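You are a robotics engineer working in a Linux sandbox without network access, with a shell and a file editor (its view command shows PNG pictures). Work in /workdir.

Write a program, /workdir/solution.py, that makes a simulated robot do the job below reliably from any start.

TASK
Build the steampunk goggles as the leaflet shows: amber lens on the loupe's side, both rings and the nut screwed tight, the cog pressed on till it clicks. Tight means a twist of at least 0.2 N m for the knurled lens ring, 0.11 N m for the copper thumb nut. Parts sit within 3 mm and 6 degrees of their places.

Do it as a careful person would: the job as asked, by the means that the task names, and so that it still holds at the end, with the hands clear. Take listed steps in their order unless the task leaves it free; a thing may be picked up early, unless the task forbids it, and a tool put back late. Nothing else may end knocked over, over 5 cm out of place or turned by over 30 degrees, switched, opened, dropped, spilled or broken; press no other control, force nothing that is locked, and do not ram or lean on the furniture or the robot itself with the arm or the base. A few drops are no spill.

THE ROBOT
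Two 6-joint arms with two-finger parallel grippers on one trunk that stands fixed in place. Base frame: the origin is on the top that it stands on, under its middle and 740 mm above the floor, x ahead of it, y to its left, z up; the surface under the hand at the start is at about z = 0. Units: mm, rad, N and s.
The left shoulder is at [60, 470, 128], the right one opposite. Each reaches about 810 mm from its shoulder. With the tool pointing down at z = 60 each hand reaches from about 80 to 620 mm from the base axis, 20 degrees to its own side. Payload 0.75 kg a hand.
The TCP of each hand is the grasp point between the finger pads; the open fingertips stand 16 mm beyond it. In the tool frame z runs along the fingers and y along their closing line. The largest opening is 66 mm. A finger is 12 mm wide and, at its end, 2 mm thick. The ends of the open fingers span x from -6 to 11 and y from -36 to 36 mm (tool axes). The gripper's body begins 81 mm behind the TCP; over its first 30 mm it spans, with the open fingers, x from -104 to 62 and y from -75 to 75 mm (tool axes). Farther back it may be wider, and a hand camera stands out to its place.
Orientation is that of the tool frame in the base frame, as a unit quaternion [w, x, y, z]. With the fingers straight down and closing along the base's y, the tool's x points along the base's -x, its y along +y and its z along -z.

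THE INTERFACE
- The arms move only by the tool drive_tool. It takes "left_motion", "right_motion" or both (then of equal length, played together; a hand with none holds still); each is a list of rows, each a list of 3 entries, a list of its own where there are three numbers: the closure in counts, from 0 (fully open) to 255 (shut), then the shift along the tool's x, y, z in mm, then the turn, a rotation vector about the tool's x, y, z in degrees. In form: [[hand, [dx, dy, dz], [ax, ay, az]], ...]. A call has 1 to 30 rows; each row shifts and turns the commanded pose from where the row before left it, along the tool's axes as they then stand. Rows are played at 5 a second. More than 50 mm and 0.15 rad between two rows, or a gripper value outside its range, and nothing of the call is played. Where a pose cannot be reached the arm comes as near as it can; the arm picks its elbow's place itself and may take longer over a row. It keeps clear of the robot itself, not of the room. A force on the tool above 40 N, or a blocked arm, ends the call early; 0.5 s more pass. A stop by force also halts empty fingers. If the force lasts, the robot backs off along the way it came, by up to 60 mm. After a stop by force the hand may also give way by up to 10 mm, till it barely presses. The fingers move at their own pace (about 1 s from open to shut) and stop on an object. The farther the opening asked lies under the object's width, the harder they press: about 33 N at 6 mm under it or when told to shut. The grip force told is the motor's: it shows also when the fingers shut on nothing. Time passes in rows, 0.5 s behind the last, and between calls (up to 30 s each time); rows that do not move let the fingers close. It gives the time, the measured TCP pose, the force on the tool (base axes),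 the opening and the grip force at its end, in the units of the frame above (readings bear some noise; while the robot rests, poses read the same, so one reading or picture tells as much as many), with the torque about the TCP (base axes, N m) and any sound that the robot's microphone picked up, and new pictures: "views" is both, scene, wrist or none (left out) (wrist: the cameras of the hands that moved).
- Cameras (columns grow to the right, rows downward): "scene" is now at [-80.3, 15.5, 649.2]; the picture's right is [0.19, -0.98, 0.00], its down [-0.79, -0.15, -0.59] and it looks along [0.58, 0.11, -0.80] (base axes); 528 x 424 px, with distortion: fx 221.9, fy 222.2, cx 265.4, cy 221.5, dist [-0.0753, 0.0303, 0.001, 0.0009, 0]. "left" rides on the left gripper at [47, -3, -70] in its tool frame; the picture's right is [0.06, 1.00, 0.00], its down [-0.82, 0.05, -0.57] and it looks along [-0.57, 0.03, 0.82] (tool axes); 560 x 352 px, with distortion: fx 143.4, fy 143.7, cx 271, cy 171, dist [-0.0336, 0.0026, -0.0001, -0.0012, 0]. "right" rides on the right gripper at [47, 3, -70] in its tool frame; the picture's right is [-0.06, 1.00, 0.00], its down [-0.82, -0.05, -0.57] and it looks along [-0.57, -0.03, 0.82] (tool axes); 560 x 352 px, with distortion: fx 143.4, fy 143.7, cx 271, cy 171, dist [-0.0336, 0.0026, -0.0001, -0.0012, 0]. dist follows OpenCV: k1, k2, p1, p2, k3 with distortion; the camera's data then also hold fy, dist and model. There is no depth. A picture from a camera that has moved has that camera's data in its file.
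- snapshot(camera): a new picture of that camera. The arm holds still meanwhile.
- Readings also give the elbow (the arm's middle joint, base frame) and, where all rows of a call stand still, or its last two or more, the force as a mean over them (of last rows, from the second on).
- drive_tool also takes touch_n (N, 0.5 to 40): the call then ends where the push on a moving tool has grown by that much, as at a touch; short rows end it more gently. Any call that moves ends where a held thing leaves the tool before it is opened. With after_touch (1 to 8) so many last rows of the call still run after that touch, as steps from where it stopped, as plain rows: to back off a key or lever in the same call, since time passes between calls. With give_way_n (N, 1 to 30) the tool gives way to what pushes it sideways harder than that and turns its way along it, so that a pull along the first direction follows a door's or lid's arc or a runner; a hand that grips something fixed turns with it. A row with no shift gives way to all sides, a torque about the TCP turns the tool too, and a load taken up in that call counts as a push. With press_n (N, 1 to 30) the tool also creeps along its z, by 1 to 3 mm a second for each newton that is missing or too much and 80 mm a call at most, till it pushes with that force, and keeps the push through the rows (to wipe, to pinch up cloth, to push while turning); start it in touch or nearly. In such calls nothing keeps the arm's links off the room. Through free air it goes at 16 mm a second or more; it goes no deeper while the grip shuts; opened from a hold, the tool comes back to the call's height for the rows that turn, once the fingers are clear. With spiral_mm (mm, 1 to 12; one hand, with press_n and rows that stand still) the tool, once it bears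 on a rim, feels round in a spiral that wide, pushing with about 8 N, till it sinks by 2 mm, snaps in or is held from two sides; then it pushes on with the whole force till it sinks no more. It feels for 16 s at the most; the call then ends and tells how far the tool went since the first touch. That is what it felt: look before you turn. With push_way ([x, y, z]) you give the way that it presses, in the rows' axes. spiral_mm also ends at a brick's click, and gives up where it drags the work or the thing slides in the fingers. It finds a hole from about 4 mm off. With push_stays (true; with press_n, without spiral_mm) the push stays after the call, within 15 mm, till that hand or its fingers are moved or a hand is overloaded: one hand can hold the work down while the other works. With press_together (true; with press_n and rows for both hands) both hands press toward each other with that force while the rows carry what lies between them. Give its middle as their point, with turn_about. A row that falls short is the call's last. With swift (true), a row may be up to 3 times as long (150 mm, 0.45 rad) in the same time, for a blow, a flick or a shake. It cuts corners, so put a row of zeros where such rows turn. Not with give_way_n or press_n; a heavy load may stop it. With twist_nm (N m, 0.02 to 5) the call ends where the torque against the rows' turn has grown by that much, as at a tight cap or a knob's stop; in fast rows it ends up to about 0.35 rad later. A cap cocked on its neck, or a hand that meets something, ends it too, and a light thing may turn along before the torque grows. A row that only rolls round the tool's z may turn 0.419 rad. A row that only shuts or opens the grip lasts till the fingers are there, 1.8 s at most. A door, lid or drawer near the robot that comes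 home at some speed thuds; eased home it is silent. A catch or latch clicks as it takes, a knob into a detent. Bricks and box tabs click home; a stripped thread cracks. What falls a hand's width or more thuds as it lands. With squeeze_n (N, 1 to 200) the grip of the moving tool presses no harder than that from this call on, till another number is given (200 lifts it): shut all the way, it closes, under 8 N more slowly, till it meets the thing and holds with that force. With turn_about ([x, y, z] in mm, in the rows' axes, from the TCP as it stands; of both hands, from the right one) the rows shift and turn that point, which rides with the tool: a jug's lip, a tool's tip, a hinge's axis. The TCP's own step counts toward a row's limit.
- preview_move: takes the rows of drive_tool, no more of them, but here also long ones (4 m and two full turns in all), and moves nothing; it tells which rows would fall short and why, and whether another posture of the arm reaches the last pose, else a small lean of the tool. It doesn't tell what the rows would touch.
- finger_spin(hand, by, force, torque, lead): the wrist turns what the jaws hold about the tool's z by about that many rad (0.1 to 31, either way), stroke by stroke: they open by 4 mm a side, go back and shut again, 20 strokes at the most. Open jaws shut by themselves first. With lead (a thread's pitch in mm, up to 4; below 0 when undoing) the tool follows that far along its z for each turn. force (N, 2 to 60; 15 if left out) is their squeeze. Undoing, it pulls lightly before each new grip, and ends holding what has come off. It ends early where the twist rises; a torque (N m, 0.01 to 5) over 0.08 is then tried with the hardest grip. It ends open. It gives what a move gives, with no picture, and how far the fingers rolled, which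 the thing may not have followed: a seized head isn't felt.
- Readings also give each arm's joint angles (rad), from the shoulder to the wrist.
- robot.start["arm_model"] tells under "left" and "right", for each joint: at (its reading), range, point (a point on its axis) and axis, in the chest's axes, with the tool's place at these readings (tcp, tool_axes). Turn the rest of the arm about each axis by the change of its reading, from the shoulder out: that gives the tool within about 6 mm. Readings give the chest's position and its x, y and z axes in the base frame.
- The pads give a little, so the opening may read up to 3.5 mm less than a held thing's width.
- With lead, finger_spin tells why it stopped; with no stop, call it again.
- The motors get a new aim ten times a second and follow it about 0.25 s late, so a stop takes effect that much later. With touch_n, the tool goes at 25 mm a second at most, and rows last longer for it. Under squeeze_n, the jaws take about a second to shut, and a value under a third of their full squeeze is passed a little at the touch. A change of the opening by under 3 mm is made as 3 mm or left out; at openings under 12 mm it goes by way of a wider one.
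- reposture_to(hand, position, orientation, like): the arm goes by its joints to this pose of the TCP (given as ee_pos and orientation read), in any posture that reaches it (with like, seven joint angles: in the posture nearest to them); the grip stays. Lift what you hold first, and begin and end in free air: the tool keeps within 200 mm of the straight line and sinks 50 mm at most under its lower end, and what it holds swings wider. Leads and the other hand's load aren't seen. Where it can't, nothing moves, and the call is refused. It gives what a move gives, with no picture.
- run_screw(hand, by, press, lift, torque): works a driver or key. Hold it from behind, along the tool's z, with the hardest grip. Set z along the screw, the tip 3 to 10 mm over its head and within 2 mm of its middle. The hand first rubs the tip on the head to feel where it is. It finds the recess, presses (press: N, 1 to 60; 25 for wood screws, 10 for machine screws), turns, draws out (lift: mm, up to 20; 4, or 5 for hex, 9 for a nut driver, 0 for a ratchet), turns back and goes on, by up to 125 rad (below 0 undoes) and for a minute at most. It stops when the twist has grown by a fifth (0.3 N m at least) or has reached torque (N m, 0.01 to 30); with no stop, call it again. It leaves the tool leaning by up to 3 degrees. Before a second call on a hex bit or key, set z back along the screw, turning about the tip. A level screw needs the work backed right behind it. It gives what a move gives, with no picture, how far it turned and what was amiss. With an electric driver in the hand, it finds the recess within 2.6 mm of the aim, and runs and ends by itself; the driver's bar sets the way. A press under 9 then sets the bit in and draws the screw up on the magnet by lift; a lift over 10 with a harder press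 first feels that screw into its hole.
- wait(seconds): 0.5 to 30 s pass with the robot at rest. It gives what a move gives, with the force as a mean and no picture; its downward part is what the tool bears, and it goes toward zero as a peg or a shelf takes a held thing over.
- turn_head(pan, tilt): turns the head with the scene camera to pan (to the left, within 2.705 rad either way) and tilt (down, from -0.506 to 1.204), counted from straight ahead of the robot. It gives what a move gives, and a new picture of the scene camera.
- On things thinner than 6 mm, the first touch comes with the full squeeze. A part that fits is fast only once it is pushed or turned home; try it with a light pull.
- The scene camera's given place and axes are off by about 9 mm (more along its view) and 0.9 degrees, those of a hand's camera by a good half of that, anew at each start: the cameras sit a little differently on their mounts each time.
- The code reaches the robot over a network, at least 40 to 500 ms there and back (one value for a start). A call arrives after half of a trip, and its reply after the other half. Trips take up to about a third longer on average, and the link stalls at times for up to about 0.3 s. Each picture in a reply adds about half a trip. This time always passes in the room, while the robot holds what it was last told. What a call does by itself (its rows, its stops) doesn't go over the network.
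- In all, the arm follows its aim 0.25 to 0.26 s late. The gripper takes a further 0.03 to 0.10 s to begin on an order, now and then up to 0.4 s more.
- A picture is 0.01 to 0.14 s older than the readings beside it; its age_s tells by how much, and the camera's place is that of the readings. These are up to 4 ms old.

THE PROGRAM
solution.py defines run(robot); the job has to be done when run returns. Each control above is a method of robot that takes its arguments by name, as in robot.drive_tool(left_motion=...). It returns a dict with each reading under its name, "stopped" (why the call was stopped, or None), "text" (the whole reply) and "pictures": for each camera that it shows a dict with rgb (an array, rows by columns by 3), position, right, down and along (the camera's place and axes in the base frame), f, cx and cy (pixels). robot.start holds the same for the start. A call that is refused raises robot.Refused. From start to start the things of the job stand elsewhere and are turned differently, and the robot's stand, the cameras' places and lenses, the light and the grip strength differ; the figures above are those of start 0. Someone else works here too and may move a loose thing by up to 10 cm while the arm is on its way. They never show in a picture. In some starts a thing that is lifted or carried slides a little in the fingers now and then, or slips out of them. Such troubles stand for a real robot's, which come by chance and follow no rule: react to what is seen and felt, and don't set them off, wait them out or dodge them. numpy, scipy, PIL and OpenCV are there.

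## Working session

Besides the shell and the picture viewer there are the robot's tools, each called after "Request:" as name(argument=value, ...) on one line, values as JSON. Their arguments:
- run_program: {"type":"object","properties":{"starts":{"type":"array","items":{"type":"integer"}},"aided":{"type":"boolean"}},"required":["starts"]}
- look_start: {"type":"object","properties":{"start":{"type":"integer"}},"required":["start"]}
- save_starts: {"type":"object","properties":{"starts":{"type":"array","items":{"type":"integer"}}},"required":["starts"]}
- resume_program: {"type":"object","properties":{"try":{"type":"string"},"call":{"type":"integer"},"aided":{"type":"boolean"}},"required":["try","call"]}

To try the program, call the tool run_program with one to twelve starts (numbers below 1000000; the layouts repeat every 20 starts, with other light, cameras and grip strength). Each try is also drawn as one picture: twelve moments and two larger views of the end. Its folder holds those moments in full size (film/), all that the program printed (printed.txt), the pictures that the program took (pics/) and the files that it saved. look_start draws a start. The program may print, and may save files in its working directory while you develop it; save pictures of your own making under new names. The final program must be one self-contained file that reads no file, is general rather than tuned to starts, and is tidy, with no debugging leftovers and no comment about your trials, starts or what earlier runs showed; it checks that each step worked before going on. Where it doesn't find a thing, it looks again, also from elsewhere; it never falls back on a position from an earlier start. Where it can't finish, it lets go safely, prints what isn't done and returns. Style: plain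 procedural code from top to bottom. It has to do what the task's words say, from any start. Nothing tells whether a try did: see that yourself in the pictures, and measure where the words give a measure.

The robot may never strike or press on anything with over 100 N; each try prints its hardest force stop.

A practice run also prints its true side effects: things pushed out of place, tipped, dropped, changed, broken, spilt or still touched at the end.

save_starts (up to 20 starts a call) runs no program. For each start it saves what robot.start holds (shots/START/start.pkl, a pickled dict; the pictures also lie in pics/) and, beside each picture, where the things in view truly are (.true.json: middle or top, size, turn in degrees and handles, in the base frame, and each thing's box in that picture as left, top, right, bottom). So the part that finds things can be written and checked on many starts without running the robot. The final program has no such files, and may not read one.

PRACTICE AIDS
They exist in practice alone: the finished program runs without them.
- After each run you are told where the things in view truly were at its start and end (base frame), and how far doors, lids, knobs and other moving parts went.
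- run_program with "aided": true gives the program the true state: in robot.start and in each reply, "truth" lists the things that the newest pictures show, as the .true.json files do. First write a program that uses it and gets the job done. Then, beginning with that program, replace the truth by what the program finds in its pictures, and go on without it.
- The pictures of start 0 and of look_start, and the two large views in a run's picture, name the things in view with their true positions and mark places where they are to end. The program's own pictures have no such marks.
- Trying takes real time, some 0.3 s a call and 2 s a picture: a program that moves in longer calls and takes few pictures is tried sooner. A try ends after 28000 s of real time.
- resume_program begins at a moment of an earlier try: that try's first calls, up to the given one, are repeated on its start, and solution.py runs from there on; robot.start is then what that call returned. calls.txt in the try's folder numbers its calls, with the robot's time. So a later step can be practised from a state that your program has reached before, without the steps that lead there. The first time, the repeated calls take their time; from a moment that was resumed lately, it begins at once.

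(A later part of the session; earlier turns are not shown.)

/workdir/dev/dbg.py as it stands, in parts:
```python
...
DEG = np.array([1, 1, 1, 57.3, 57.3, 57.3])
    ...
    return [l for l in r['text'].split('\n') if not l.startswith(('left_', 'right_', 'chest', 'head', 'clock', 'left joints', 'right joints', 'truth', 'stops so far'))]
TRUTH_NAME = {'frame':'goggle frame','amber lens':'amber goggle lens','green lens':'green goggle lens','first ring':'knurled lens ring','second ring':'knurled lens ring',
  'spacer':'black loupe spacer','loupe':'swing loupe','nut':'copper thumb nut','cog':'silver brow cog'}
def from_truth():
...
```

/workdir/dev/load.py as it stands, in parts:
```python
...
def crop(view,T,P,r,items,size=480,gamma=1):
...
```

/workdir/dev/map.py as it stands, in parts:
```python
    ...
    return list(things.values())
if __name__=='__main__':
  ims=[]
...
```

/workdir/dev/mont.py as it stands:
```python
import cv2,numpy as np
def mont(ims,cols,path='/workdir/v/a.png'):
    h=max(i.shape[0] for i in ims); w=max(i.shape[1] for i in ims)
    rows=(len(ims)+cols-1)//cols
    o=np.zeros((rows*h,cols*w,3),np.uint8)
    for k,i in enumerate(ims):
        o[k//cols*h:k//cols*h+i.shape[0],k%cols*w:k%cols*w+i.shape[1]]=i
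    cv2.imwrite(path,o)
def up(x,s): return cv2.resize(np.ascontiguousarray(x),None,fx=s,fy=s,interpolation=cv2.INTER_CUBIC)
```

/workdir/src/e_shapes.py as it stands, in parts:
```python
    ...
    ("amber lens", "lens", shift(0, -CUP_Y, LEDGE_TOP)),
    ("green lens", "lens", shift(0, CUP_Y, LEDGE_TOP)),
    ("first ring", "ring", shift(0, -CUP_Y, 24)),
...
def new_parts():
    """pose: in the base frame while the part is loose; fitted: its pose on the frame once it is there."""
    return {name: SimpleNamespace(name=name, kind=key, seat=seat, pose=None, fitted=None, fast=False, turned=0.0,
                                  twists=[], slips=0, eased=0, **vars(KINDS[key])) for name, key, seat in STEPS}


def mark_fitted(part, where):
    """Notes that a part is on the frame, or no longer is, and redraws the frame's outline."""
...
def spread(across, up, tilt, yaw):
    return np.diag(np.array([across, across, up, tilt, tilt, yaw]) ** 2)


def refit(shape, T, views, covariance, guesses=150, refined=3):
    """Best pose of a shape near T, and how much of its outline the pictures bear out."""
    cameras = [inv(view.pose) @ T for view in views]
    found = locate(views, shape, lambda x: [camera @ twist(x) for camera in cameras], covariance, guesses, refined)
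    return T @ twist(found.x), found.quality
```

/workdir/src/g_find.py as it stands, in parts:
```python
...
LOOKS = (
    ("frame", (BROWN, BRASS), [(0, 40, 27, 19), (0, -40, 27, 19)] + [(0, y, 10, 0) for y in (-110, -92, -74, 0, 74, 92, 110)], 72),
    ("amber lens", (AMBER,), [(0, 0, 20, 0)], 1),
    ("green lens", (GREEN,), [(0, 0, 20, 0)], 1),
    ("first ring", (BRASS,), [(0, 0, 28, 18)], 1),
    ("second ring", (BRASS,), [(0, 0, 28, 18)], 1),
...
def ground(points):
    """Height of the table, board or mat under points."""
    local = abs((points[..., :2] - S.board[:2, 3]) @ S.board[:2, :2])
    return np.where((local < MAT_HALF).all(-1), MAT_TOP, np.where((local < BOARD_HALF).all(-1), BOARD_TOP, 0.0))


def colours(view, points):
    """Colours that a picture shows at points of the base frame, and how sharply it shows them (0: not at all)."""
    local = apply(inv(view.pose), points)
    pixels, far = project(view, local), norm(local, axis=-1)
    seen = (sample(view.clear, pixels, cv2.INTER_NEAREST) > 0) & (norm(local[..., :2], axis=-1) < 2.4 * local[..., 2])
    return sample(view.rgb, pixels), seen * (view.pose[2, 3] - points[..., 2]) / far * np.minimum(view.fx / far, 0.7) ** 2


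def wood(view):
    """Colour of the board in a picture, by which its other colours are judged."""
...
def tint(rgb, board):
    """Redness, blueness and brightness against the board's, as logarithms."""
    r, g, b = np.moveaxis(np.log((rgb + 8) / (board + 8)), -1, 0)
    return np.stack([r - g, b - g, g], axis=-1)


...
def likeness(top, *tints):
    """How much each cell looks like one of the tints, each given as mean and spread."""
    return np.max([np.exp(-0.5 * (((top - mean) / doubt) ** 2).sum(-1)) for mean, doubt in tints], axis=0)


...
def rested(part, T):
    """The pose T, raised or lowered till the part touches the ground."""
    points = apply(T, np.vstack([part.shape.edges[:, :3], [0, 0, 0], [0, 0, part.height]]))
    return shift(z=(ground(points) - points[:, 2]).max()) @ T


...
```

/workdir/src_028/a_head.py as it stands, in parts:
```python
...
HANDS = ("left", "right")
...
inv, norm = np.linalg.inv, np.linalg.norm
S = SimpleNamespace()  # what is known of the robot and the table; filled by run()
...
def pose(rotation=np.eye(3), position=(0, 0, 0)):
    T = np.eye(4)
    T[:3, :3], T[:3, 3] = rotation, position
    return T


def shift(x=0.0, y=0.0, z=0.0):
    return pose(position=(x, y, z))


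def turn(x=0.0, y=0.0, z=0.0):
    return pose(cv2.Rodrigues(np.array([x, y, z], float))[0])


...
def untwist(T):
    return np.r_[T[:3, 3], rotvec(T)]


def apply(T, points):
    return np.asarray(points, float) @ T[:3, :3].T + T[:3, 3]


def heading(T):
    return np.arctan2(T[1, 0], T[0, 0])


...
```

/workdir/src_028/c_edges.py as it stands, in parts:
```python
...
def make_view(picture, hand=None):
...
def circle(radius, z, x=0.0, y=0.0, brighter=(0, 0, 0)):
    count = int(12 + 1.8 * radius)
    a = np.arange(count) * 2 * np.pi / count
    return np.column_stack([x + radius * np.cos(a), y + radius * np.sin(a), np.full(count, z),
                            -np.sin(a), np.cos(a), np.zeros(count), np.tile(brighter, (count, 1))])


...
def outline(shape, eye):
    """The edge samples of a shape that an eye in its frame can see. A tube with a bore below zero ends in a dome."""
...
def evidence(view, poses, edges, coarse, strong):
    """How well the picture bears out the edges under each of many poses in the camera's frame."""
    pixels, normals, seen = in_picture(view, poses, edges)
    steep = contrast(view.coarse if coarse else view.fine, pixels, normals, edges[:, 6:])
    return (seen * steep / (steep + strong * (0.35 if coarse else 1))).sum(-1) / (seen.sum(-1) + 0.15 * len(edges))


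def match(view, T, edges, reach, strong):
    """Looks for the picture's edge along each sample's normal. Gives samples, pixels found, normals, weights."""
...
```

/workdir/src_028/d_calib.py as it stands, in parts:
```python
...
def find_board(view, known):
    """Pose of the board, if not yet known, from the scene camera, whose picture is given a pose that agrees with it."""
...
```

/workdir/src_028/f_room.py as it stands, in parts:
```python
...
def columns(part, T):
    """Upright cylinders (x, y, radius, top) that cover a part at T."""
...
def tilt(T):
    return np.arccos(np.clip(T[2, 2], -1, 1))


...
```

View /workdir/v/a.png

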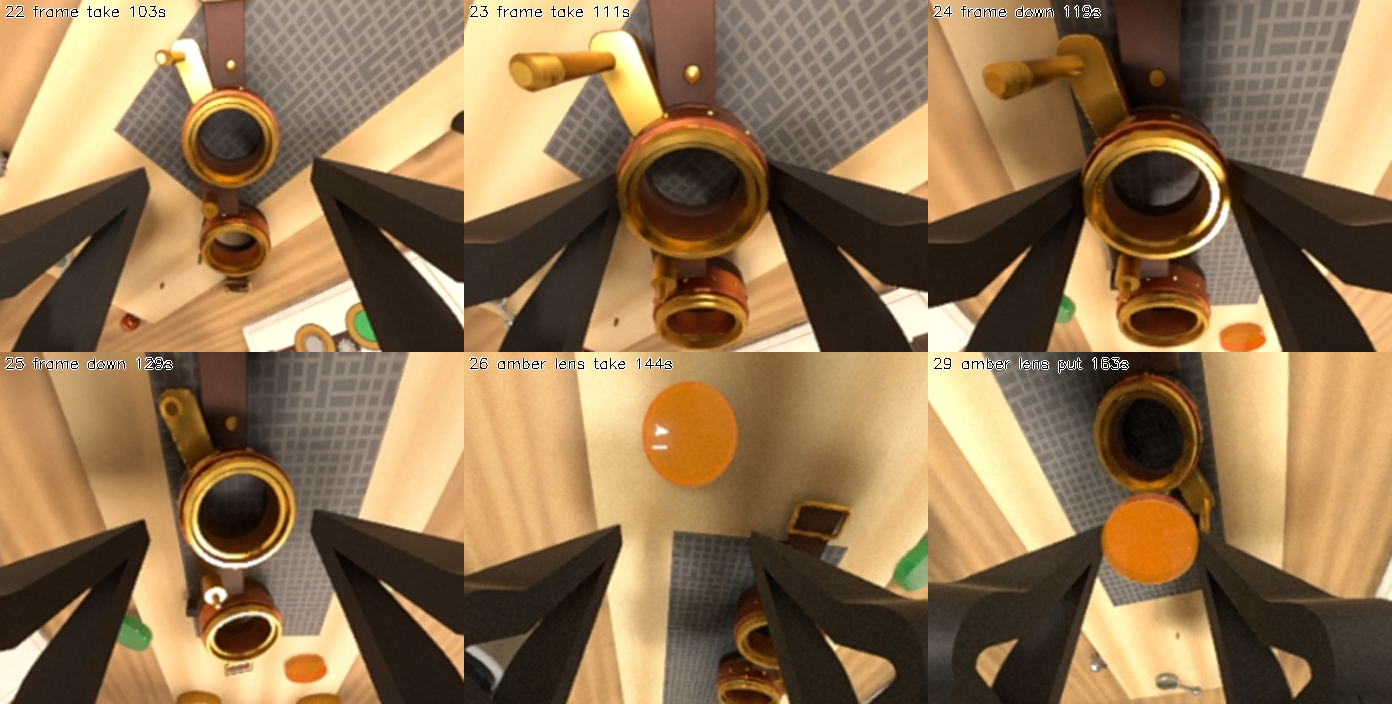

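```bash
cd /workdir; sed -n 52,70p runs/029_start136/calls.txt; cat > dev/y1.py <<'E'
import sys; sys.path.insert(0,'/workdir/dev')
from load import *
d=pickle.load(open('runs/029_start136/log.pkl','rb'))
for i in (22,23,24,25):
    e=d['log'][i]
    for t in e['reply']['truth']:
        if 'spacer' in t['name'] or 'frame' in t['name']: print(i,t)
    print(e['reply']['right_ee_pos'], e['reply']['right_joint angles'])
E
python3 dev/y1.py; for r in runs/*start*16 runs/*start236 runs/*start256; do echo $r; grep -m2 'PLAN' $r/debug.txt; done 2>/dev/null | tail -30
```

```text
52 98.5 s drive_tool
53 101.5 s drive_tool
54 101.8 s snapshot
55 103.2 s drive_tool
56 103.5 s snapshot
57 105.3 s drive_tool
58 106.5 s drive_tool
59 107.9 s drive_tool
60 109.5 s drive_tool
61 110.8 s drive_tool
62 111.1 s snapshot
63 112.5 s drive_tool
64 117.5 s drive_tool
65 118.7 s drive_tool
66 119.0 s snapshot
67 120.7 s drive_tool
68 122.1 s drive_tool
69 123.5 s drive_tool
70 124.9 s drive_tool
22 {'name': 'goggle frame', 'centre': [249.0, -129.0, 38.0], 'size': [236.0, 54.0, 55.0], 'yaw': 138.0, 'tilt': 0, 'foot_top_z': [10.0, 65.0]}
22 {'name': 'black loupe spacer', 'centre': [318.0, 8.0, 22.0], 'size': [14.0, 14.0, 26.0], 'yaw': 60.0, 'tilt': 0, 'foot_top_z': [9.0, 35.0]}
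[222.5, -110.7, 91.1] [1.129, 0.222, 0.0, 1.749, 0.037, 1.203, 1.885]
23 {'name': 'goggle frame', 'centre': [249.0, -130.0, 53.0], 'size': [236.0, 54.0, 55.0], 'yaw': 138.0, 'tilt': 0, 'foot_top_z': [25.0, 80.0]}
23 {'name': 'black loupe spacer', 'centre': [318.0, 8.0, 22.0], 'size': [14.0, 14.0, 26.0], 'yaw': 60.0, 'tilt': 0, 'foot_top_z': [9.0, 35.0]}
[223.2, -111.4, 50.0] [1.133, 0.283, 0.0, 1.812, 0.024, 1.08, 1.899]
24 {'name': 'goggle frame', 'centre': [241.0, 15.0, 51.0], 'size': [236.0, 54.0, 55.0], 'yaw': -90.0, 'tilt': 1, 'foot_top_z': [22.0, 80.0]}
24 {'name': 'black loupe spacer', 'centre': [263.0, 60.0, 17.0], 'size': [14.0, 14.0, 26.0], 'yaw': 84.0, 'tilt': 90, 'foot_top_z': [7.0, 26.0]}
[244.1, -31.8, 50.2] [1.161, 0.52, 0.0, 1.424, 0.031, 1.223, -0.38]
25 {'name': 'goggle frame', 'centre': [236.0, 14.0, 44.0], 'size': [236.0, 54.0, 55.0], 'yaw': -89.0, 'tilt': 12, 'foot_top_z': [7.0, 82.0]}
25 {'name': 'black loupe spacer', 'centre': [263.0, 60.0, 16.0], 'size': [14.0, 14.0, 26.0], 'yaw': 84.0, 'tilt': 90, 'foot_top_z': [7.0, 26.0]}
[245.0, -31.8, 68.1] [1.159, 0.492, 0.0, 1.407, 0.03, 1.255, -0.405]
runs/023_start116
runs/024_start216
74s PLAN frame right 4.6 [241.  28.  10.] 0.0
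136s PLAN amber lens left 1.0 seat 0.0
runs/026_start236
runs/028_start256
78s PLAN frame right 4.6 [241.  28.  10.] 0.0
139s PLAN amber lens left 1.0 seat 0.0
```

```bash
cd /workdir; for s in 120 123 125 127 130 138; do echo == $s; grep -E 'DROP|TRUTH|FOUND|TROUBLE' runs/029_start$s/debug.txt | cut -c1-330 | sed -e 's/  */ /g'; done; echo; grep -h 'set down' runs/02[4689]*/debug.txt | awk '{print $4}' | sort -n | tr '\n' ' '
```

```text
== 120
78s FOUND {'fra': (288, 72, 10, 0), 'amb': (149, 221, 8, 22), 'gre': (281, -103, 10, 0), 'fir': (217, 234, 9, 0), 'sec': (191, 339, 6, 11), 'spa': (378, -64, 2, 44), 'lou': (107, -110, 0, 0), 'nut': (291, -228, 9, 0), 'cog': (228, -126, 9, 0)}
257s DROP first ring 55.0 [222.58 53.5 94.73]
342s FOUND {'fra': (229, 41, 10, 0), 'fir': (191, 340, 6, 11), 'sec': (191, 340, 6, 11), 'spa': (375, -64, 7, 90), 'lou': (109, -111, 0, 0), 'nut': (291, -228, 9, 0), 'cog': (228, -126, 9, 0)}
342s TRUTH [('goggle frame', [238.0, 38.0, 38.0], 0), ('ed lens ring', [137.0, -69.0, 28.0], 90), ('ed lens ring', [200.0, 339.0, 13.0], 12)]
360s TROUBLE the second ring is not where it was
445s FOUND {'fra': (229, 41, 10, 0), 'fir': (248, 407, 0, 0), 'sec': None, 'spa': (376, -64, 7, 92), 'lou': (109, -112, 0, 0), 'nut': (291, -228, 9, 0), 'cog': (228, -126, 9, 0)}
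445s TRUTH [('goggle frame', [238.0, 38.0, 38.0], 0), ('ed lens ring', [137.0, -69.0, 28.0], 90), ('ed lens ring', [257.0, 405.0, 7.0], 0)]
586s DROP spacer 12.0 [234.5 -29.96 114.34]
664s FOUND {'fra': (229, 41, 10, 0), 'fir': (248, 407, 0, 0), 'sec': None, 'spa': None, 'lou': (109, -112, 0, 0), 'nut': (291, -228, 9, 0), 'cog': (228, -126, 9, 0)}
664s TRUTH [('goggle frame', [238.0, 39.0, 38.0], 0), ('loupe spacer', [256.0, -22.0, 16.0], 90)]
== 123
69s FOUND {'fra': (358, 75, 9, 0), 'amb': (197, 265, 9, 0), 'gre': (382, 261, 7, 19), 'fir': (227, 35, 10, 0), 'sec': (355, 395, 6, 12), 'spa': (279, -154, 9, 0), 'lou': (159, -36, 10, 0), 'nut': (283, -237, 9, 0), 'cog': (246, -232, 9, 10)}
392s DROP loupe 0.0 [277.13 -48. 98.56]
469s FOUND {'fra': (280, 31, 10, 0), 'lou': None, 'nut': (283, -237, 9, 0), 'cog': (245, -231, 10, 19)}
469s TRUTH [('goggle frame', [280.0, 34.0, 38.0], 0), ('swing loupe', [277.0, -29.0, 61.0], 21)]
505s DROP nut 25.0 [274.97 -86.13 102.64]
580s FOUND {'fra': (280, 31, 10, 0), 'lou': None, 'nut': (283, -118, 9, 0), 'cog': (245, -232, 9, 7)}
580s TRUTH [('goggle frame', [280.0, 34.0, 38.0], 0), ('er thumb nut', [282.0, -116.0, 16.0], 180)]
614s DROP cog 25.0 [286.8 2.38 97.51]
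689s FOUND {'fra': (280, 31, 10, 0), 'lou': None, 'nut': (283, -119, 9, 0), 'cog': None}
689s TRUTH [('goggle frame', [280.0, 34.0, 38.0], 0), ('ver brow cog', [285.0, 5.0, 60.0], 11)]
== 125
74s FOUND {'fra': (228, 35, 10, 0), 'amb': (210, 262, 9, 0), 'gre': (302, 100, 10, 0), 'fir': (317, 294, 9, 0), 'sec': None, 'spa': (384, 7, 0, 0), 'lou': (219, -280, 9, 0), 'nut': (287, -254, 9, 0), 'cog': (151, 86, 9, 0)}
309s FOUND {'fra': (228, 36, 10, 0), 'sec': (110, 311, 7, 12), 'spa': (384, 7, 0, 0), 'lou': (219, -280, 9, 0), 'nut': (287, -255, 9, 0), 'cog': (151, 86, 9, 0)}
309s TRUTH [('goggle frame', [220.0, 25.0, 38.0], 0), ('ed lens ring', [219.0, -15.0, 44.0], 0), ('ed lens ring', [104.0, 302.0, 13.0], 12)]
344s DROP spacer 25.0 [267.97 -35.31 111.63]
424s FOUND {'fra': (228, 36, 10, 0), 'sec': (110, 311, 6, 12), 'spa': (268, -37, 10, 0), 'lou': (219, -280, 9, 0), 'nut': (287, -254, 9, 0), 'cog': (151, 86, 9, 0)}
424s TRUTH [('goggle frame', [220.0, 25.0, 38.0], 0), ('loupe spacer', [259.0, -48.0, 23.0], 0)]
457s TROUBLE the right hand was held up: stopped in row 4 (right hand): the held thing left the tool; the commanded pose is now the measured one
538s FOUND {'fra': (228, 36, 10, 0), 'sec': (110, 311, 7, 12), 'spa': (268, -37, 10, 0), 'lou': None, 'nut': (287, -255, 9, 0), 'cog': (151, 86, 9, 0)}
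538s TRUTH [('goggle frame', [220.0, 25.0, 38.0], 0), ('swing loupe', [213.0, -300.0, 8.0], 22)]
== 127
69s FOUND {'fra': (343, -43, 9, 0), 'amb': (137, 137, 5, 14), 'gre': (276, 189, 9, 0), 'fir': (262, 279, 10, 18), 'sec': (148, 270, 6, 11), 'spa': (370, 111, 0, 0), 'lou': (192, -283, 9, 0), 'nut': (374, -265, 0, 0), 'cog': (185, -54, 9, 0)}
322s DROP spacer 40.0 [273.95 -22.94 110.83]
394s FOUND {'fra': (228, 30, 10, 0), 'spa': (273, -22, 10, 0), 'lou': (193, -283, 9, 0), 'nut': (374, -265, 0, 0), 'cog': (185, -54, 9, 0)}
394s TRUTH [('goggle frame', [243.0, 37.0, 38.0], 0), ('loupe spacer', [288.0, -15.0, 23.0], 0)]
424s DROP loupe 0.0 [249.13 -52.23 95.79]
500s FOUND {'fra': (228, 30, 10, 0), 'spa': (273, -22, 10, 0), 'lou': None, 'nut': (374, -265, 0, 0), 'cog': (184, -54, 9, 0)}
500s TRUTH [('goggle frame', [243.0, 37.0, 38.0], 0), ('swing loupe', [251.0, -21.0, 56.0], 12)]
528s DROP nut 25.0 [263.18 -66.15 101.28]
602s FOUND {'fra': (228, 30, 10, 0), 'spa': (273, -22, 10, 0), 'lou': None, 'nut': (262, -65, 10, 0), 'cog': (185, -54, 9, 0)}
602s TRUTH [('goggle frame', [243.0, 37.0, 38.0], 0), ('er thumb nut', [277.0, -59.0, 17.0], 0)]
629s DROP cog 40.0 [211.79 -5.35 96.32]
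705s FOUND {'fra': (228, 30, 10, 0), 'spa': (273, -22, 10, 0), 'lou': None, 'nut': (262, -66, 10, 0), 'cog': None}
705s TRUTH [('goggle frame', [243.0, 37.0, 38.0], 0), ('ver brow cog', [225.0, 0.0, 61.0], 13)]
== 130
68s FOUND {'fra': (303, 58, 10, 0), 'amb': (208, 163, 9, 0), 'gre': (415, -189, 0, 0), 'fir': (330, 294, 10, 18), 'sec': (145, 253, 7, 12), 'spa': (396, -66, 0, 0), 'lou': (224, -213, 9, 0), 'nut': (382, -306, 0, 0), 'cog': (164, -193, 9, 0)}
390s DROP loupe 55.0 [ 226.02 -106.1 98.81]
464s FOUND {'fra': (228, 27, 10, 0), 'lou': (201, -129, 10, 0), 'nut': (382, -306, 0, 0), 'cog': (168, -195, 8, 22)}
464s TRUTH [('goggle frame', [239.0, 19.0, 38.0], 0), ('swing loupe', [185.0, -126.0, 13.0], 1)]
493s DROP nut 25.0 [240.61 -75.47 102.53]
568s FOUND {'fra': (228, 27, 10, 0), 'lou': (201, -129, 10, 0), 'nut': (239, -76, 10, 0), 'cog': (165, -193, 9, 0)}
568s TRUTH [('goggle frame', [239.0, 19.0, 38.0], 0), ('er thumb nut', [249.0, -84.0, 17.0], 0)]
597s DROP cog 40.0 [222.8 -14.65 97.73]
669s FOUND {'fra': (228, 27, 10, 0), 'lou': (201, -129, 10, 0), 'nut': (239, -76, 10, 0), 'cog': None}
669s TRUTH [('goggle frame', [239.0, 19.0, 38.0], 0), ('ver brow cog', [231.0, -18.0, 52.0], 0)]
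== 138
68s FOUND {'fra': (349, -73, 9, 0), 'amb': (317, 169, 9, 0), 'gre': (406, 135, 6, 14), 'fir': (324, 245, 9, 0), 'sec': (234, 254, 7, 13), 'spa': (420, -237, 0, 0), 'lou': (212, -243, 9, 0), 'nut': (391, -390, 0, 0), 'cog': (206, -74, 9, 0)}
252s DROP first ring 12.0 [258.77 -11.16 96.32]
325s FOUND {'fra': (255, 12, 10, 0), 'fir': (234, 254, 7, 13), 'sec': (234, 254, 7, 13), 'spa': (420, -237, 0, 0), 'lou': (212, -243, 9, 0), 'nut': (391, -390, 0, 0), 'cog': (207, -74, 9, 0)}
325s TRUTH [('goggle frame', [237.0, 1.0, 38.0], 0), ('ed lens ring', [241.0, -17.0, 50.0], 7), ('ed lens ring', [220.0, 246.0, 14.0], 14)]
359s DROP second ring 25.0 [258.03 75.11 94.13]
436s FOUND {'fra': (255, 12, 10, 0), 'fir': (273, 137, 26, 173), 'sec': None, 'spa': (420, -237, 0, 0), 'lou': (212, -243, 9, 0), 'nut': (391, -390, 0, 0), 'cog': (207, -74, 9, 0)}
436s TRUTH [('goggle frame', [237.0, 1.0, 38.0], 0), ('ed lens ring', [241.0, -17.0, 50.0], 7), ('ed lens ring', [256.0, 126.0, 19.0], 174)]
465s DROP spacer 0.0 [277.71 -67.61 114.24]
532s FOUND {'fra': (255, 12, 10, 0), 'fir': (273, 137, 25, 173), 'sec': None, 'spa': None, 'lou': (212, -243, 9, 0), 'nut': (391, -390, 0, 0), 'cog': (207, -74, 9, 0)}
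532s TRUTH [('goggle frame', [237.0, 1.0, 38.0], 0), ('loupe spacer', [258.0, -81.0, 37.0], 0)]

-4.3 -3.8 -2.2 -1.7 -1.7 -1.7 -1.4 -1.1 -1.0 -0.9 -0.8 -0.8 -0.8 -0.8 -0.7 -0.6 -0.5 -0.5 -0.5 -0.5 -0.5 -0.4 -0.4 -0.3 -0.3 -0.3 -0.3 -0.3 -0.2 -0.2 -0.2 -0.1 -0.1 -0.1 -0.1 -0.0 0.0 0.0 0.0 0.0 0.1 0.1 0.2 0.2 0.2 0.2 0.2 0.2 0.3 0.3 0.3 0.3 0.3 0.3 0.3 0.4 0.4 0.4 0.4 0.4 0.4 0.5 0.5 0.5 0.6 0.6 0.6 0.6 0.7 0.7 0.7 0.8 0.8 0.8 0.8 0.8 0.9 0.9 0.9 0.9 0.9 0.9 0.9 0.9 0.9 0.9 0.9 0.9 0.9 0.9 0.9 0.9 1.0 1.0 1.0 1.0 1.0 1.0 1.0 1.0 1.0 1.1 1.1 1.1 1.1 1.1 1.1 1.1 1.2 1.2 2.1 2.1 2.3 2.5 2.5 3.3 3.3 4.7 5.4 5.7 6.2 10.7 10.8 32.5 
```

```bash
cd /workdir; cat > dev/drops.py <<'E'
import sys; sys.path.insert(0,'/workdir/dev')
from load import *
import re
def say(*a): pass
TRUTH_NAME = {'frame':'goggle frame','amber lens':'amber goggle lens','green lens':'green goggle lens','first ring':'knurled lens ring','second ring':'knurled lens ring',
  'spacer':'black loupe spacer','loupe':'swing loupe','nut':'copper thumb nut','cog':'silver brow cog'}
def cases(runs):
    """yields (run, record, views) with S set as at that search"""
    for run in runs:
        d=pickle.load(open(run+'/log.pkl','rb'))
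        for k,v in d['state'].items(): setattr(S,k,v)
        recs=list(S.records)
        if not recs:
            n=len(d['log']); recs=[dict(name='green lens',first=n-21,last=n,fitted={m:p.fitted for m,p in S.parts.items()},found={m:p.pose for m,p in S.parts.items()},cal={h:S.arm[h].calibration for h in HANDS})]
        drops={}
        for l in open(run+'/debug.txt'):
            m=re.match(r'\d+s DROP ([a-z ]+) [\d.]+ \[(.*)\]',l)
            if m: drops[m[1]]=np.array(m[2].split(),float)
        for r in recs:
            for h in HANDS: S.arm[h].calibration=r['cal'][h]; S.arm[h].holding=None
            old=S.parts; S.parts=new_parts(); S.frame=S.parts['frame']
            for m,p in S.parts.items(): p.pose=r['found'][m]; p.fitted=r['fitted'][m]
            mark_fitted(S.parts['cog'],S.parts['cog'].fitted)
            views=[]
            for e in d['log'][r['first']:r['last']]:
                S.reply=e['reply']; v=make_view(e['picture'],e['hand']); v.entry=e; views.append(v)
            find_board(views[0],S.board)
            tr={}
            for e in d['log'][r['first']:r['last']]:
                for t in e['reply']['truth']: tr[(t['name'],round(t['centre'][0]/8),round(t['centre'][1]/8))]=t
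            f=[t for t in tr.values() if t['name']=='goggle frame'][0]
            W=S.frame.pose@inv(shift(*f['centre'][:2],f['foot_top_z'][0])@turn(z=np.radians(f['yaw']+90)))
            ts=[dict(t,at=apply(W,t['centre'])) for t in tr.values() if t['name']==TRUTH_NAME[r['name']]]
            drop=drops.get(r['name'])
            if drop is None: drop=ts[0]['at']+[5,-4,30]
            if 'ring' in r['name']:
                ts=[t for t in ts if not any(p.fitted is not None and p.kind=='ring' and norm(apply(S.frame.pose@p.fitted,[0,0,7])-t['at'])<6 for p in S.parts.values())]
            t=min(ts,key=lambda t:norm(t['at']-drop))
            yield run,r,views,t,drop
RUNS=sorted(glob.glob('/workdir/runs/029_*'))
if __name__=='__main__':
    ims=[]
    for run,r,views,t,drop in cases(RUNS):
        sharp=np.array([colours(v,t['at'][None,None])[1][0,0] for v in views])
        print(run[-3:],r['name'],t['at'],t['tilt'],drop-t['at'],np.sort(sharp)[::-1][:6])
        for k in np.argsort(-sharp)[[0,2]]:
            im=crop(views[k],shift(*t['at']),[0,0,0],55,[],200); cv2.putText(im,run[-3:]+' '+r['name'],(3,14),0,.45,(255,255,255),1); ims.append(im)
    mont(ims,8)
E
python3 dev/drops.py
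```

```text
120 first ring [127.25 -65.92  28.  ] 90 [ 95.33 119.42  66.73] [0.31 0.11 0.1  0.   0.   0.  ]
120 second ring [126.55 -65.41  28.  ] 90 [ 5. -4. 30.] [0.23 0.23 0.11 0.   0.   0.  ]
120 spacer [246.4  -20.37  16.  ] 90 [-11.9   -9.59  98.34] [0.43 0.43 0.38 0.36 0.28 0.26]
123 loupe [277.87 -31.69  61.  ] 21 [ -0.74 -16.31  37.56] [0.46 0.44 0.43 0.4  0.36 0.34]
123 nut [ 283.63 -118.75   16.  ] 180 [-8.66 32.62 86.64] [0.46 0.43 0.43 0.4  0.31 0.22]
123 cog [285.41   2.36  60.  ] 11 [ 1.39  0.02 37.51] [0.25 0.24 0.22 0.2  0.17 0.16]
125 second ring [109.57 311.88  13.  ] 12 [ 122.33 -320.15   61.  ] [0.37 0.3  0.15 0.11 0.04 0.01]
125 spacer [267.39 -36.91  23.  ] 0 [ 0.58  1.6  88.63] [0.49 0.47 0.46 0.46 0.46 0.45]
125 loupe [ 222.86 -289.12    8.  ] 22 [ 5. -4. 30.] [0.44 0.44 0.39 0.36 0.29 0.27]
127 spacer [272.19 -22.23  23.  ] 0 [ 1.76 -0.71 87.83] [0.47 0.45 0.41 0.4  0.39 0.31]
127 loupe [235.15 -27.84  56.  ] 12 [ 13.98 -24.39  39.79] [0.48 0.47 0.47 0.46 0.45 0.44]
127 nut [260.6  -66.08  17.  ] 0 [ 2.58 -0.07 84.28] [0.48 0.46 0.44 0.35 0.34 0.26]
127 cog [209.45  -6.48  61.  ] 13 [ 2.34  1.13 35.32] [0.45 0.44 0.42 0.42 0.38 0.1 ]
130 loupe [ 175.48 -118.75   13.  ] 1 [50.54 12.65 85.81] [0.45 0.38 0.37 0.18 0.16 0.14]
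130 nut [239.28 -76.34  17.  ] 0 [ 1.33  0.87 85.53] [0.45 0.44 0.43 0.43 0.4  0.29]
130 cog [220.38 -10.31  52.  ] 0 [ 2.42 -4.34 45.73] [0.4  0.39 0.36 0.34 0.31 0.23]
133 green lens [214.57  53.91  41.  ] 0 [ 5. -4. 30.] [0.48 0.45 0.45 0.41 0.39 0.34]
136 green lens [256.4   41.23  60.13] 4 [ 5. -4. 30.] [0.49 0.46 0.44 0.43 0.42 0.4 ]
138 first ring [258.99  -5.7   50.  ] 7 [-0.22 -5.46 46.32] [0.45 0.44 0.43 0.41 0.4  0.35]
138 second ring [259.12  -6.04  50.  ] 7 [-1.09 81.15 44.13] [0.49 0.48 0.46 0.46 0.46 0.45]
138 spacer [276.71 -69.67  37.  ] 0 [ 1.    2.06 77.24] [0.48 0.46 0.46 0.43 0.28 0.25]
```

View /workdir/v/a.png

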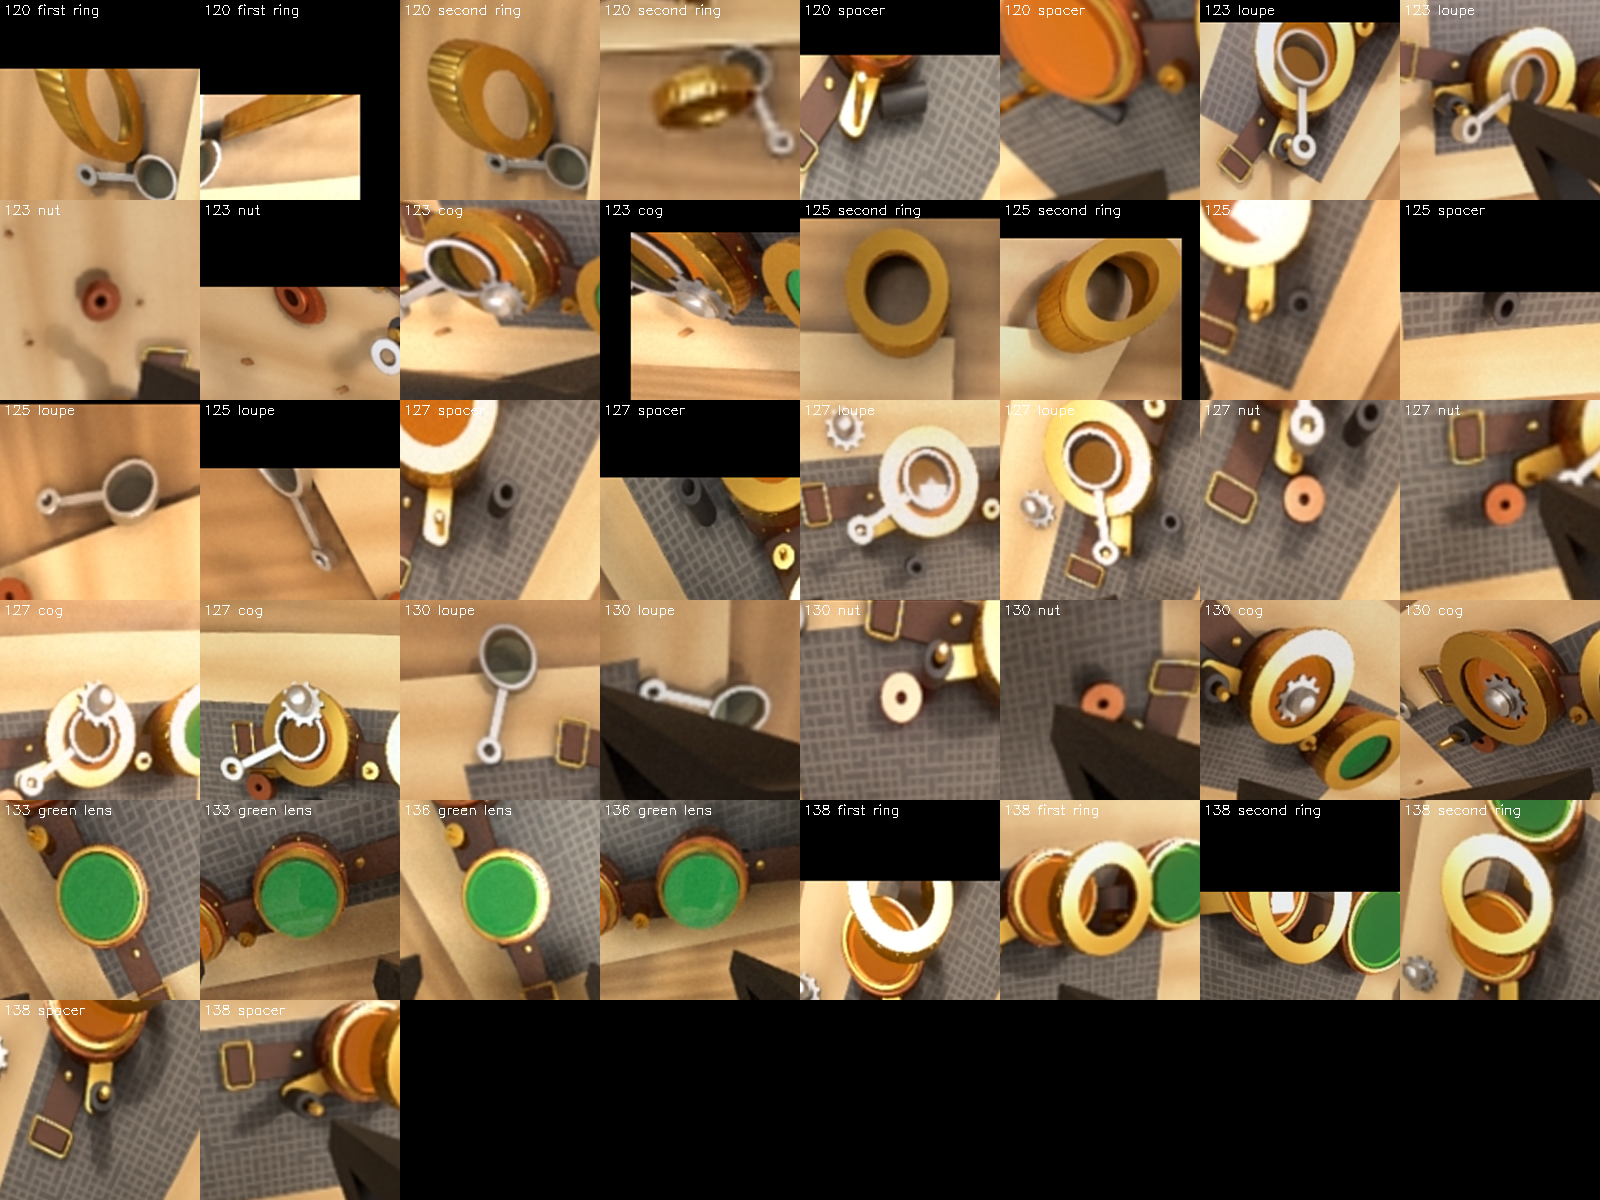

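```bash
cd /workdir; cat > dev/y2.py <<'E'
import sys; sys.path.insert(0,'/workdir/dev')
from drops import *
from copy import copy
TINTS={n:t for n,t,_,_ in LOOKS}
def closest(views, point, count):
    sharpness = np.array([min(colours(view, point[None, None] + np.array([[[20,0,0],[-20,0,0],[0,20,0],[0,-20,0]]]))[1][0]) for view in views])
    return [views[k] for k in np.argsort(-sharpness)[:count] if sharpness[k] > 0]
def relief(points):
    height = ground(points)
    for x, y, radius, top in columns(S.frame, S.frame.pose):
        if radius > 4:
            height = np.maximum(height, top * (np.hypot(points[..., 0] - x, points[..., 1] - y) < radius - 1))
    return height
def inner(part):
    pts=[]
    for x,y,o,i,lo,hi in part.shape.tubes:
        if part.kind=='ring': i=18
        pts.append(circle(o-min(3,(o-max(i,0))/2),hi-1.5,x,y)[::3,:3])
    return np.vstack(pts)
def tinted(part, poses, views):
    points=inner(part) @ np.swapaxes(poses[:,:3,:3],1,2)+poses[:,None,:3,3]
    tot=w=0
    for v in views:
        rgb,weight=colours(v,points)
        tot=tot+(likeness(tint(rgb,v.wood),*TINTS[part.name])*(weight>0)).sum(1); w=w+(weight>0).sum(1)
    return tot/(w+1)
def fallen(part, T, views, K=120, N=400):
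    views=closest([v for v in views if v.hand], np.r_[T[:2,3],30], 7)
    for v in views: v.wood=wood(v)
    middle=shift(-part.middle,0,-part.height/2)
    trials=[]
    for k in range(K):
        turned = turn(*S.random.normal(size=3)*([0.2,0.2,0.3] if k%2 else 2)) 
        posture = shift(*T[:2,3]) @ turn(z=heading(T)) @ turned @ middle
        poses=np.tile(posture,(N,1,1)); poses[:,:2,3]+=S.random.normal(size=(N,2))*12
        points=part.shape.edges[::2,:3]@posture[:3,:3].T+poses[:,None,:3,3]
        high=(relief(points)-points[...,2]).max(1); low=(ground(points)-points[...,2]).max(1)
        poses[:,2,3]+=np.maximum(high-S.random.exponential(3,N),low)
        score=sum(evidence(v,inv(v.pose)@poses,outline(part.shape,apply(inv(poses[0]),v.pose[:3,3]))[::2],False,part.shape.strong) for v in views)/len(views)
        score=score+0.3*tinted(part,poses,views)
        trials.append((score.max(),poses[score.argmax()]))
    starts=[t[1] for t in sorted(trials,key=lambda t:-t[0])[:8]]+[S.frame.pose@shift(z=part.rest*(part.kind!='lens'))@part.seat]
    found=[]
    for s in starts:
        P,q=refit(part.shape,s,views,spread(2,2,0.12,0.1),100,2)
        found.append((q,tinted(part,P[None],views)[0],P))
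    return found
if __name__=='__main__':
  for run,r,views,t,drop in cases([x for x in RUNS if x[-3:] in sys.argv[1].split(',')]):
    part=S.parts[r['name']]; t0=time.time()
    if norm(drop[:2]-t['at'][:2])>40: drop=t['at']+[4,-4,0]
    yaw=heading(S.frame.pose@part.seat) if r['name']!='loupe' or run[-3:] in ('123','127') else np.radians(t['yaw']+20)
    found=fallen(part,shift(*drop[:2])@turn(z=yaw),views)
    print(run[-3:],r['name'],t['at'],t['tilt'],f'{time.time()-t0:.0f}s')
    def d(f): return f"q{f[0]:.2f} c{f[1]:.2f} e{norm(apply(f[2],[part.middle,0,part.height/2])-t['at']):.0f} t{np.degrees(tilt(f[2])):.0f}"
    print('    ',' | '.join(d(f) for f in sorted(found[:-1],key=lambda f:-f[0]-0.3*f[1])[:6]),'  SEAT',d(found[-1]))
E
(python3 dev/y2.py 120,123,125,133 > v/y2a.txt 2>&1 &) ; python3 dev/y2.py 127,130,136,138; sleep 20; cat v/y2a.txt
```

```text
127 spacer [272.19 -22.23  23.  ] 0 5s
     q0.66 c0.51 e2 t179 | q0.66 c0.18 e1 t1 | q0.66 c0.18 e1 t1 | q0.66 c0.18 e1 t1 | q0.66 c0.18 e1 t1 | q0.66 c0.18 e1 t1   SEAT q0.41 c0.04 e43 t9
127 loupe [235.15 -27.84  56.  ] 12 12s
     q0.72 c0.29 e2 t13 | q0.72 c0.29 e2 t13 | q0.71 c0.29 e1 t13 | q0.59 c0.34 e1 t10 | q0.57 c0.30 e1 t9 | q0.54 c0.29 e2 t25   SEAT q0.61 c0.27 e3 t8
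127 nut [260.6  -66.08  17.  ] 0 6s
     q0.68 c0.31 e2 t2 | q0.68 c0.31 e2 t3 | q0.68 c0.31 e2 t3 | q0.68 c0.31 e2 t1 | q0.68 c0.31 e2 t2 | q0.68 c0.31 e2 t4   SEAT q0.28 c0.00 e52 t2
127 cog [209.45  -6.48  61.  ] 13 4s
     q0.56 c0.58 e1 t18 | q0.55 c0.55 e1 t20 | q0.53 c0.51 e0 t1 | q0.54 c0.50 e0 t1 | q0.46 c0.60 e1 t82 | q0.44 c0.57 e1 t89   SEAT q0.26 c0.06 e52 t16
130 loupe [ 175.48 -118.75   13.  ] 1 10s
     q0.61 c0.54 e1 t2 | q0.61 c0.54 e1 t2 | q0.61 c0.54 e1 t2 | q0.59 c0.54 e1 t2 | q0.45 c0.52 e5 t2 | q0.43 c0.51 e6 t4   SEAT q0.24 c0.09 e105 t9
130 nut [239.28 -76.34  17.  ] 0 6s
     q0.70 c0.15 e1 t3 | q0.70 c0.14 e1 t2 | q0.70 c0.13 e1 t2 | q0.70 c0.14 e1 t2 | q0.70 c0.14 e1 t3 | q0.70 c0.14 e1 t2   SEAT q0.25 c0.00 e53 t6
130 cog [220.38 -10.31  52.  ] 0 5s
     q0.55 c0.50 e1 t7 | q0.54 c0.50 e1 t7 | q0.54 c0.50 e1 t8 | q0.55 c0.45 e1 t8 | q0.53 c0.47 e1 t6 | q0.53 c0.46 e1 t5   SEAT q0.20 c0.00 e37 t2
136 green lens [256.4   41.23  60.13] 4 5s
     q0.60 c0.78 e9 t3 | q0.60 c0.78 e9 t3 | q0.60 c0.77 e9 t3 | q0.59 c0.78 e8 t3 | q0.59 c0.78 e8 t3 | q0.59 c0.78 e9 t3   SEAT q0.57 c0.80 e9 t7
138 first ring [258.99  -5.7   50.  ] 7 8s
     q0.72 c0.51 e1 t7 | q0.72 c0.51 e1 t7 | q0.72 c0.51 e1 t7 | q0.72 c0.51 e1 t7 | q0.72 c0.51 e1 t7 | q0.72 c0.51 e1 t7   SEAT q0.24 c0.26 e19 t10
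138 second ring [259.12  -6.04  50.  ] 7 8s
     q0.79 c0.20 e1 t7 | q0.79 c0.20 e1 t7 | q0.79 c0.20 e1 t7 | q0.79 c0.20 e1 t7 | q0.78 c0.20 e1 t7 | q0.78 c0.20 e1 t7   SEAT q0.31 c0.09 e58 t5
138 spacer [276.71 -69.67  37.  ] 0 5s
     q0.60 c0.19 e1 t1 | q0.60 c0.17 e1 t1 | q0.60 c0.17 e1 t1 | q0.60 c0.17 e1 t1 | q0.48 c0.40 e5 t4 | q0.52 c0.24 e2 t1   SEAT q0.60 c0.16 e1 t1
Traceback (most recent call last):
  File "/workdir/dev/y2.py", line 53, in <module>
    found=fallen(part,shift(*drop[:2])@turn(z=yaw),views)
  File "/workdir/dev/y2.py", line 39, in fallen
    score=sum(evidence(v,inv(v.pose)@poses,outline(part.shape,apply(inv(poses[0]),v.pose[:3,3]))[::2],False,part.shape.strong) for v in views)/len(views)
          ~~~~~~~~~~~~~~~~~~~~~~~~~~~~~~~~~~~~~~~~~~~~~~~~~~~~~~~~~~~~~~~~~~~~~~~~~~~~~~~~~~~~~~~~~~~~~~~~~~~~~~~~~~~~~~~~~~~~~~~~~~~~~~~~~~~~^~~~~~~~~~~
ZeroDivisionError: division by zero
```

```bash
cd /workdir; sed -i 's/^    for v in views: v.wood=wood(v)/    if not views: return [(0,0,T)]*2\n    for v in views: v.wood=wood(v)/' dev/y2.py; cat > dev/y3.py <<'E'
import sys; sys.path.insert(0,'/workdir/dev')
from y2 import *
done=set()
for run,r,views,t,drop in cases(RUNS):
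    if run in done or run[-3:] in ('136',): continue
    done.add(run); out=[]
    for n,p in S.parts.items():
        if n=='frame' or p.fitted is not None or n==r['name'] or (p.kind=='ring' and 'ring' in r['name']): continue
        found=fallen(p,S.frame.pose@p.seat,views)
        f=max(found,key=lambda f:f[0]+0.3*f[1])
        out.append(f"{n} q{f[0]:.2f} c{f[1]:.2f} t{np.degrees(tilt(f[2])):.0f} {apply(inv(S.frame.pose)@f[2],[p.middle,0,p.height/2]).round()} seat q{found[-1][0]:.2f} c{found[-1][1]:.2f}")
    print(run[-3:],*out,sep='\n   ',flush=True)
E
(python3 dev/y2.py 120,123,125,133 > v/y2a.txt 2>&1 &) ; python3 dev/y3.py; cat v/y2a.txt
```

```text
120
   spacer q0.44 c0.09 t88 [ 12. -80.  17.] seat q0.39 c0.03
   loupe q0.28 c0.23 t85 [ 20. -86.  43.] seat q0.21 c0.12
   nut q0.40 c0.01 t85 [ 20. -80.  21.] seat q0.23 c0.02
   cog q0.32 c0.01 t154 [17. -2. 25.] seat q0.30 c0.01
123
   nut q0.37 c0.02 t61 [  2. -50.  48.] seat q0.29 c0.00
   cog q0.38 c0.01 t149 [  3. -39.  45.] seat q0.20 c0.00
125
   spacer q0.37 c0.12 t68 [ 17. -80.  20.] seat q0.35 c0.06
   loupe q0.37 c0.23 t110 [ 43. -76.  25.] seat q0.24 c0.02
   nut q0.37 c0.01 t107 [ 17. -81.  23.] seat q0.22 c0.01
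   cog q0.33 c0.00 t66 [14. 12. 25.] seat q0.25 c0.00
127
   loupe q0.29 c0.20 t10 [  7. -98.   5.] seat q0.21 c0.06
   nut q0.40 c0.00 t98 [ 18. -79.  24.] seat q0.27 c0.00
   cog q0.34 c0.00 t25 [15.  0. 26.] seat q0.22 c0.00
130
   nut q0.30 c0.00 t106 [ 21. -75.  43.] seat q0.21 c0.00
   cog q0.32 c0.00 t26 [15.  0. 26.] seat q0.25 c0.00
133
   first ring q0.33 c0.23 t2 [ -1. -40.  19.] seat q0.28 c0.15
   second ring q0.34 c0.22 t15 [-0. 41. 17.] seat q0.27 c0.15
   spacer q0.29 c0.36 t125 [  0. -74.  25.] seat q0.32 c0.01
   loupe q0.29 c0.16 t34 [  4. -96.  17.] seat q0.16 c0.02
   nut q0.40 c0.01 t110 [ 17. -77.  20.] seat q0.27 c0.00
   cog q0.33 c0.00 t105 [13. -5. 31.] seat q0.28 c0.00
138
   spacer q0.53 c0.19 t88 [   2. -112.    6.] seat q0.37 c0.04
   loupe q0.29 c0.14 t97 [ 20. -79.  37.] seat q0.22 c0.08
   nut q0.35 c0.00 t79 [ 16. -74.  14.] seat q0.20 c0.00
   cog q0.29 c0.00 t125 [-8. 11. 37.] seat q0.20 c0.00
120 first ring [127.25 -65.92  28.  ] 90 0s
     q0.00 c0.00 e22 t0   SEAT q0.00 c0.00 e22 t0
120 second ring [126.55 -65.41  28.  ] 90 3s
     q0.64 c0.51 e2 t90 | q0.64 c0.44 e2 t90 | q0.64 c0.45 e2 t90 | q0.51 c0.45 e3 t96 | q0.39 c0.31 e3 t129 | q0.38 c0.30 e4 t128   SEAT q0.38 c0.07 e181 t6
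120 spacer [246.4  -20.37  16.  ] 90 5s
     q0.42 c0.25 e2 t88 | q0.31 c0.43 e5 t105 | q0.31 c0.40 e8 t113 | q0.34 c0.30 e24 t91 | q0.34 c0.30 e24 t92 | q0.29 c0.41 e7 t91   SEAT q0.36 c0.02 e38 t7
123 loupe [277.87 -31.69  61.  ] 21 11s
     q0.65 c0.51 e1 t21 | q0.65 c0.52 e1 t21 | q0.56 c0.46 e1 t20 | q0.48 c0.42 e3 t21 | q0.45 c0.30 e3 t11 | q0.43 c0.33 e3 t7   SEAT q0.35 c0.22 e5 t2
123 nut [ 283.63 -118.75   16.  ] 180 6s
     q0.67 c0.38 e2 t10 | q0.67 c0.38 e2 t10 | q0.67 c0.37 e2 t8 | q0.67 c0.38 e3 t8 | q0.67 c0.37 e2 t9 | q0.66 c0.39 e2 t11   SEAT q0.31 c0.01 e82 t6
123 cog [285.41   2.36  60.  ] 11 5s
     q0.33 c0.37 e4 t111 | q0.33 c0.38 e3 t111 | q0.34 c0.32 e3 t98 | q0.32 c0.34 e6 t45 | q0.33 c0.31 e4 t102 | q0.29 c0.33 e5 t102   SEAT q0.23 c0.22 e28 t3
125 second ring [109.57 311.88  13.  ] 12 4s
     q0.63 c0.71 e2 t12 | q0.63 c0.71 e2 t12 | q0.63 c0.71 e2 t12 | q0.63 c0.71 e2 t12 | q0.63 c0.71 e2 t12 | q0.63 c0.71 e2 t12   SEAT q0.35 c0.15 e263 t22
125 spacer [267.39 -36.91  23.  ] 0 5s
     q0.48 c0.58 e1 t180 | q0.38 c0.50 e4 t108 | q0.38 c0.45 e15 t87 | q0.39 c0.44 e15 t88 | q0.39 c0.42 e16 t90 | q0.35 c0.54 e16 t91   SEAT q0.38 c0.09 e26 t6
125 loupe [ 222.86 -289.12    8.  ] 22 11s
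     q0.61 c0.36 e3 t24 | q0.59 c0.36 e2 t22 | q0.58 c0.35 e2 t20 | q0.54 c0.33 e3 t16 | q0.51 c0.32 e3 t14 | q0.45 c0.29 e3 t24   SEAT q0.28 c0.01 e273 t15
133 green lens [214.57  53.91  41.  ] 0 5s
     q0.60 c0.78 e0 t4 | q0.61 c0.78 e0 t4 | q0.60 c0.78 e0 t4 | q0.60 c0.78 e0 t5 | q0.60 c0.78 e0 t5 | q0.60 c0.76 e0 t5   SEAT q0.61 c0.76 e0 t4
```

```bash
cd /workdir; cat > dev/y4.py <<'E'
import sys; sys.path.insert(0,'/workdir/dev')
from y2 import *
ims=[]
for run,r,views,t,drop in cases([x for x in RUNS if x[-3:] in ('123','127')]):
    if r['name']!='nut': continue
    part=S.parts['nut']
    vs=closest([v for v in views if v.hand],t['at'],6)
    for flip in (0,1):
        T=rested(part,shift(*t['at'])@turn(y=np.pi*flip)@shift(z=-7))
        P,q=refit(part.shape,T,vs,spread(1.5,.5,0.02,0.05),100,3)
        print(run[-3:],flip,q,untwist(inv(T)@P)*DEG)
        ims+=[crop(v,P,[0,0,7],20,[(part.shape,P)],260) for v in vs]
mont(ims,6)
E
python3 dev/y4.py
```

```text
123 0 0.6217712709514448 [-0.42  0.22 -2.    2.12  0.27 -0.  ]
123 1 0.5841593907939355 [ 0.37 -0.04 -1.17 -0.31  0.65  0.  ]
127 0 0.6733505652610243 [ 1.53  0.28  0.35  0.53 -0.14 -0.  ]
127 1 0.4045015809939237 [-1.88  0.97 -0.91 -1.28 -0.72 -0.  ]
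```

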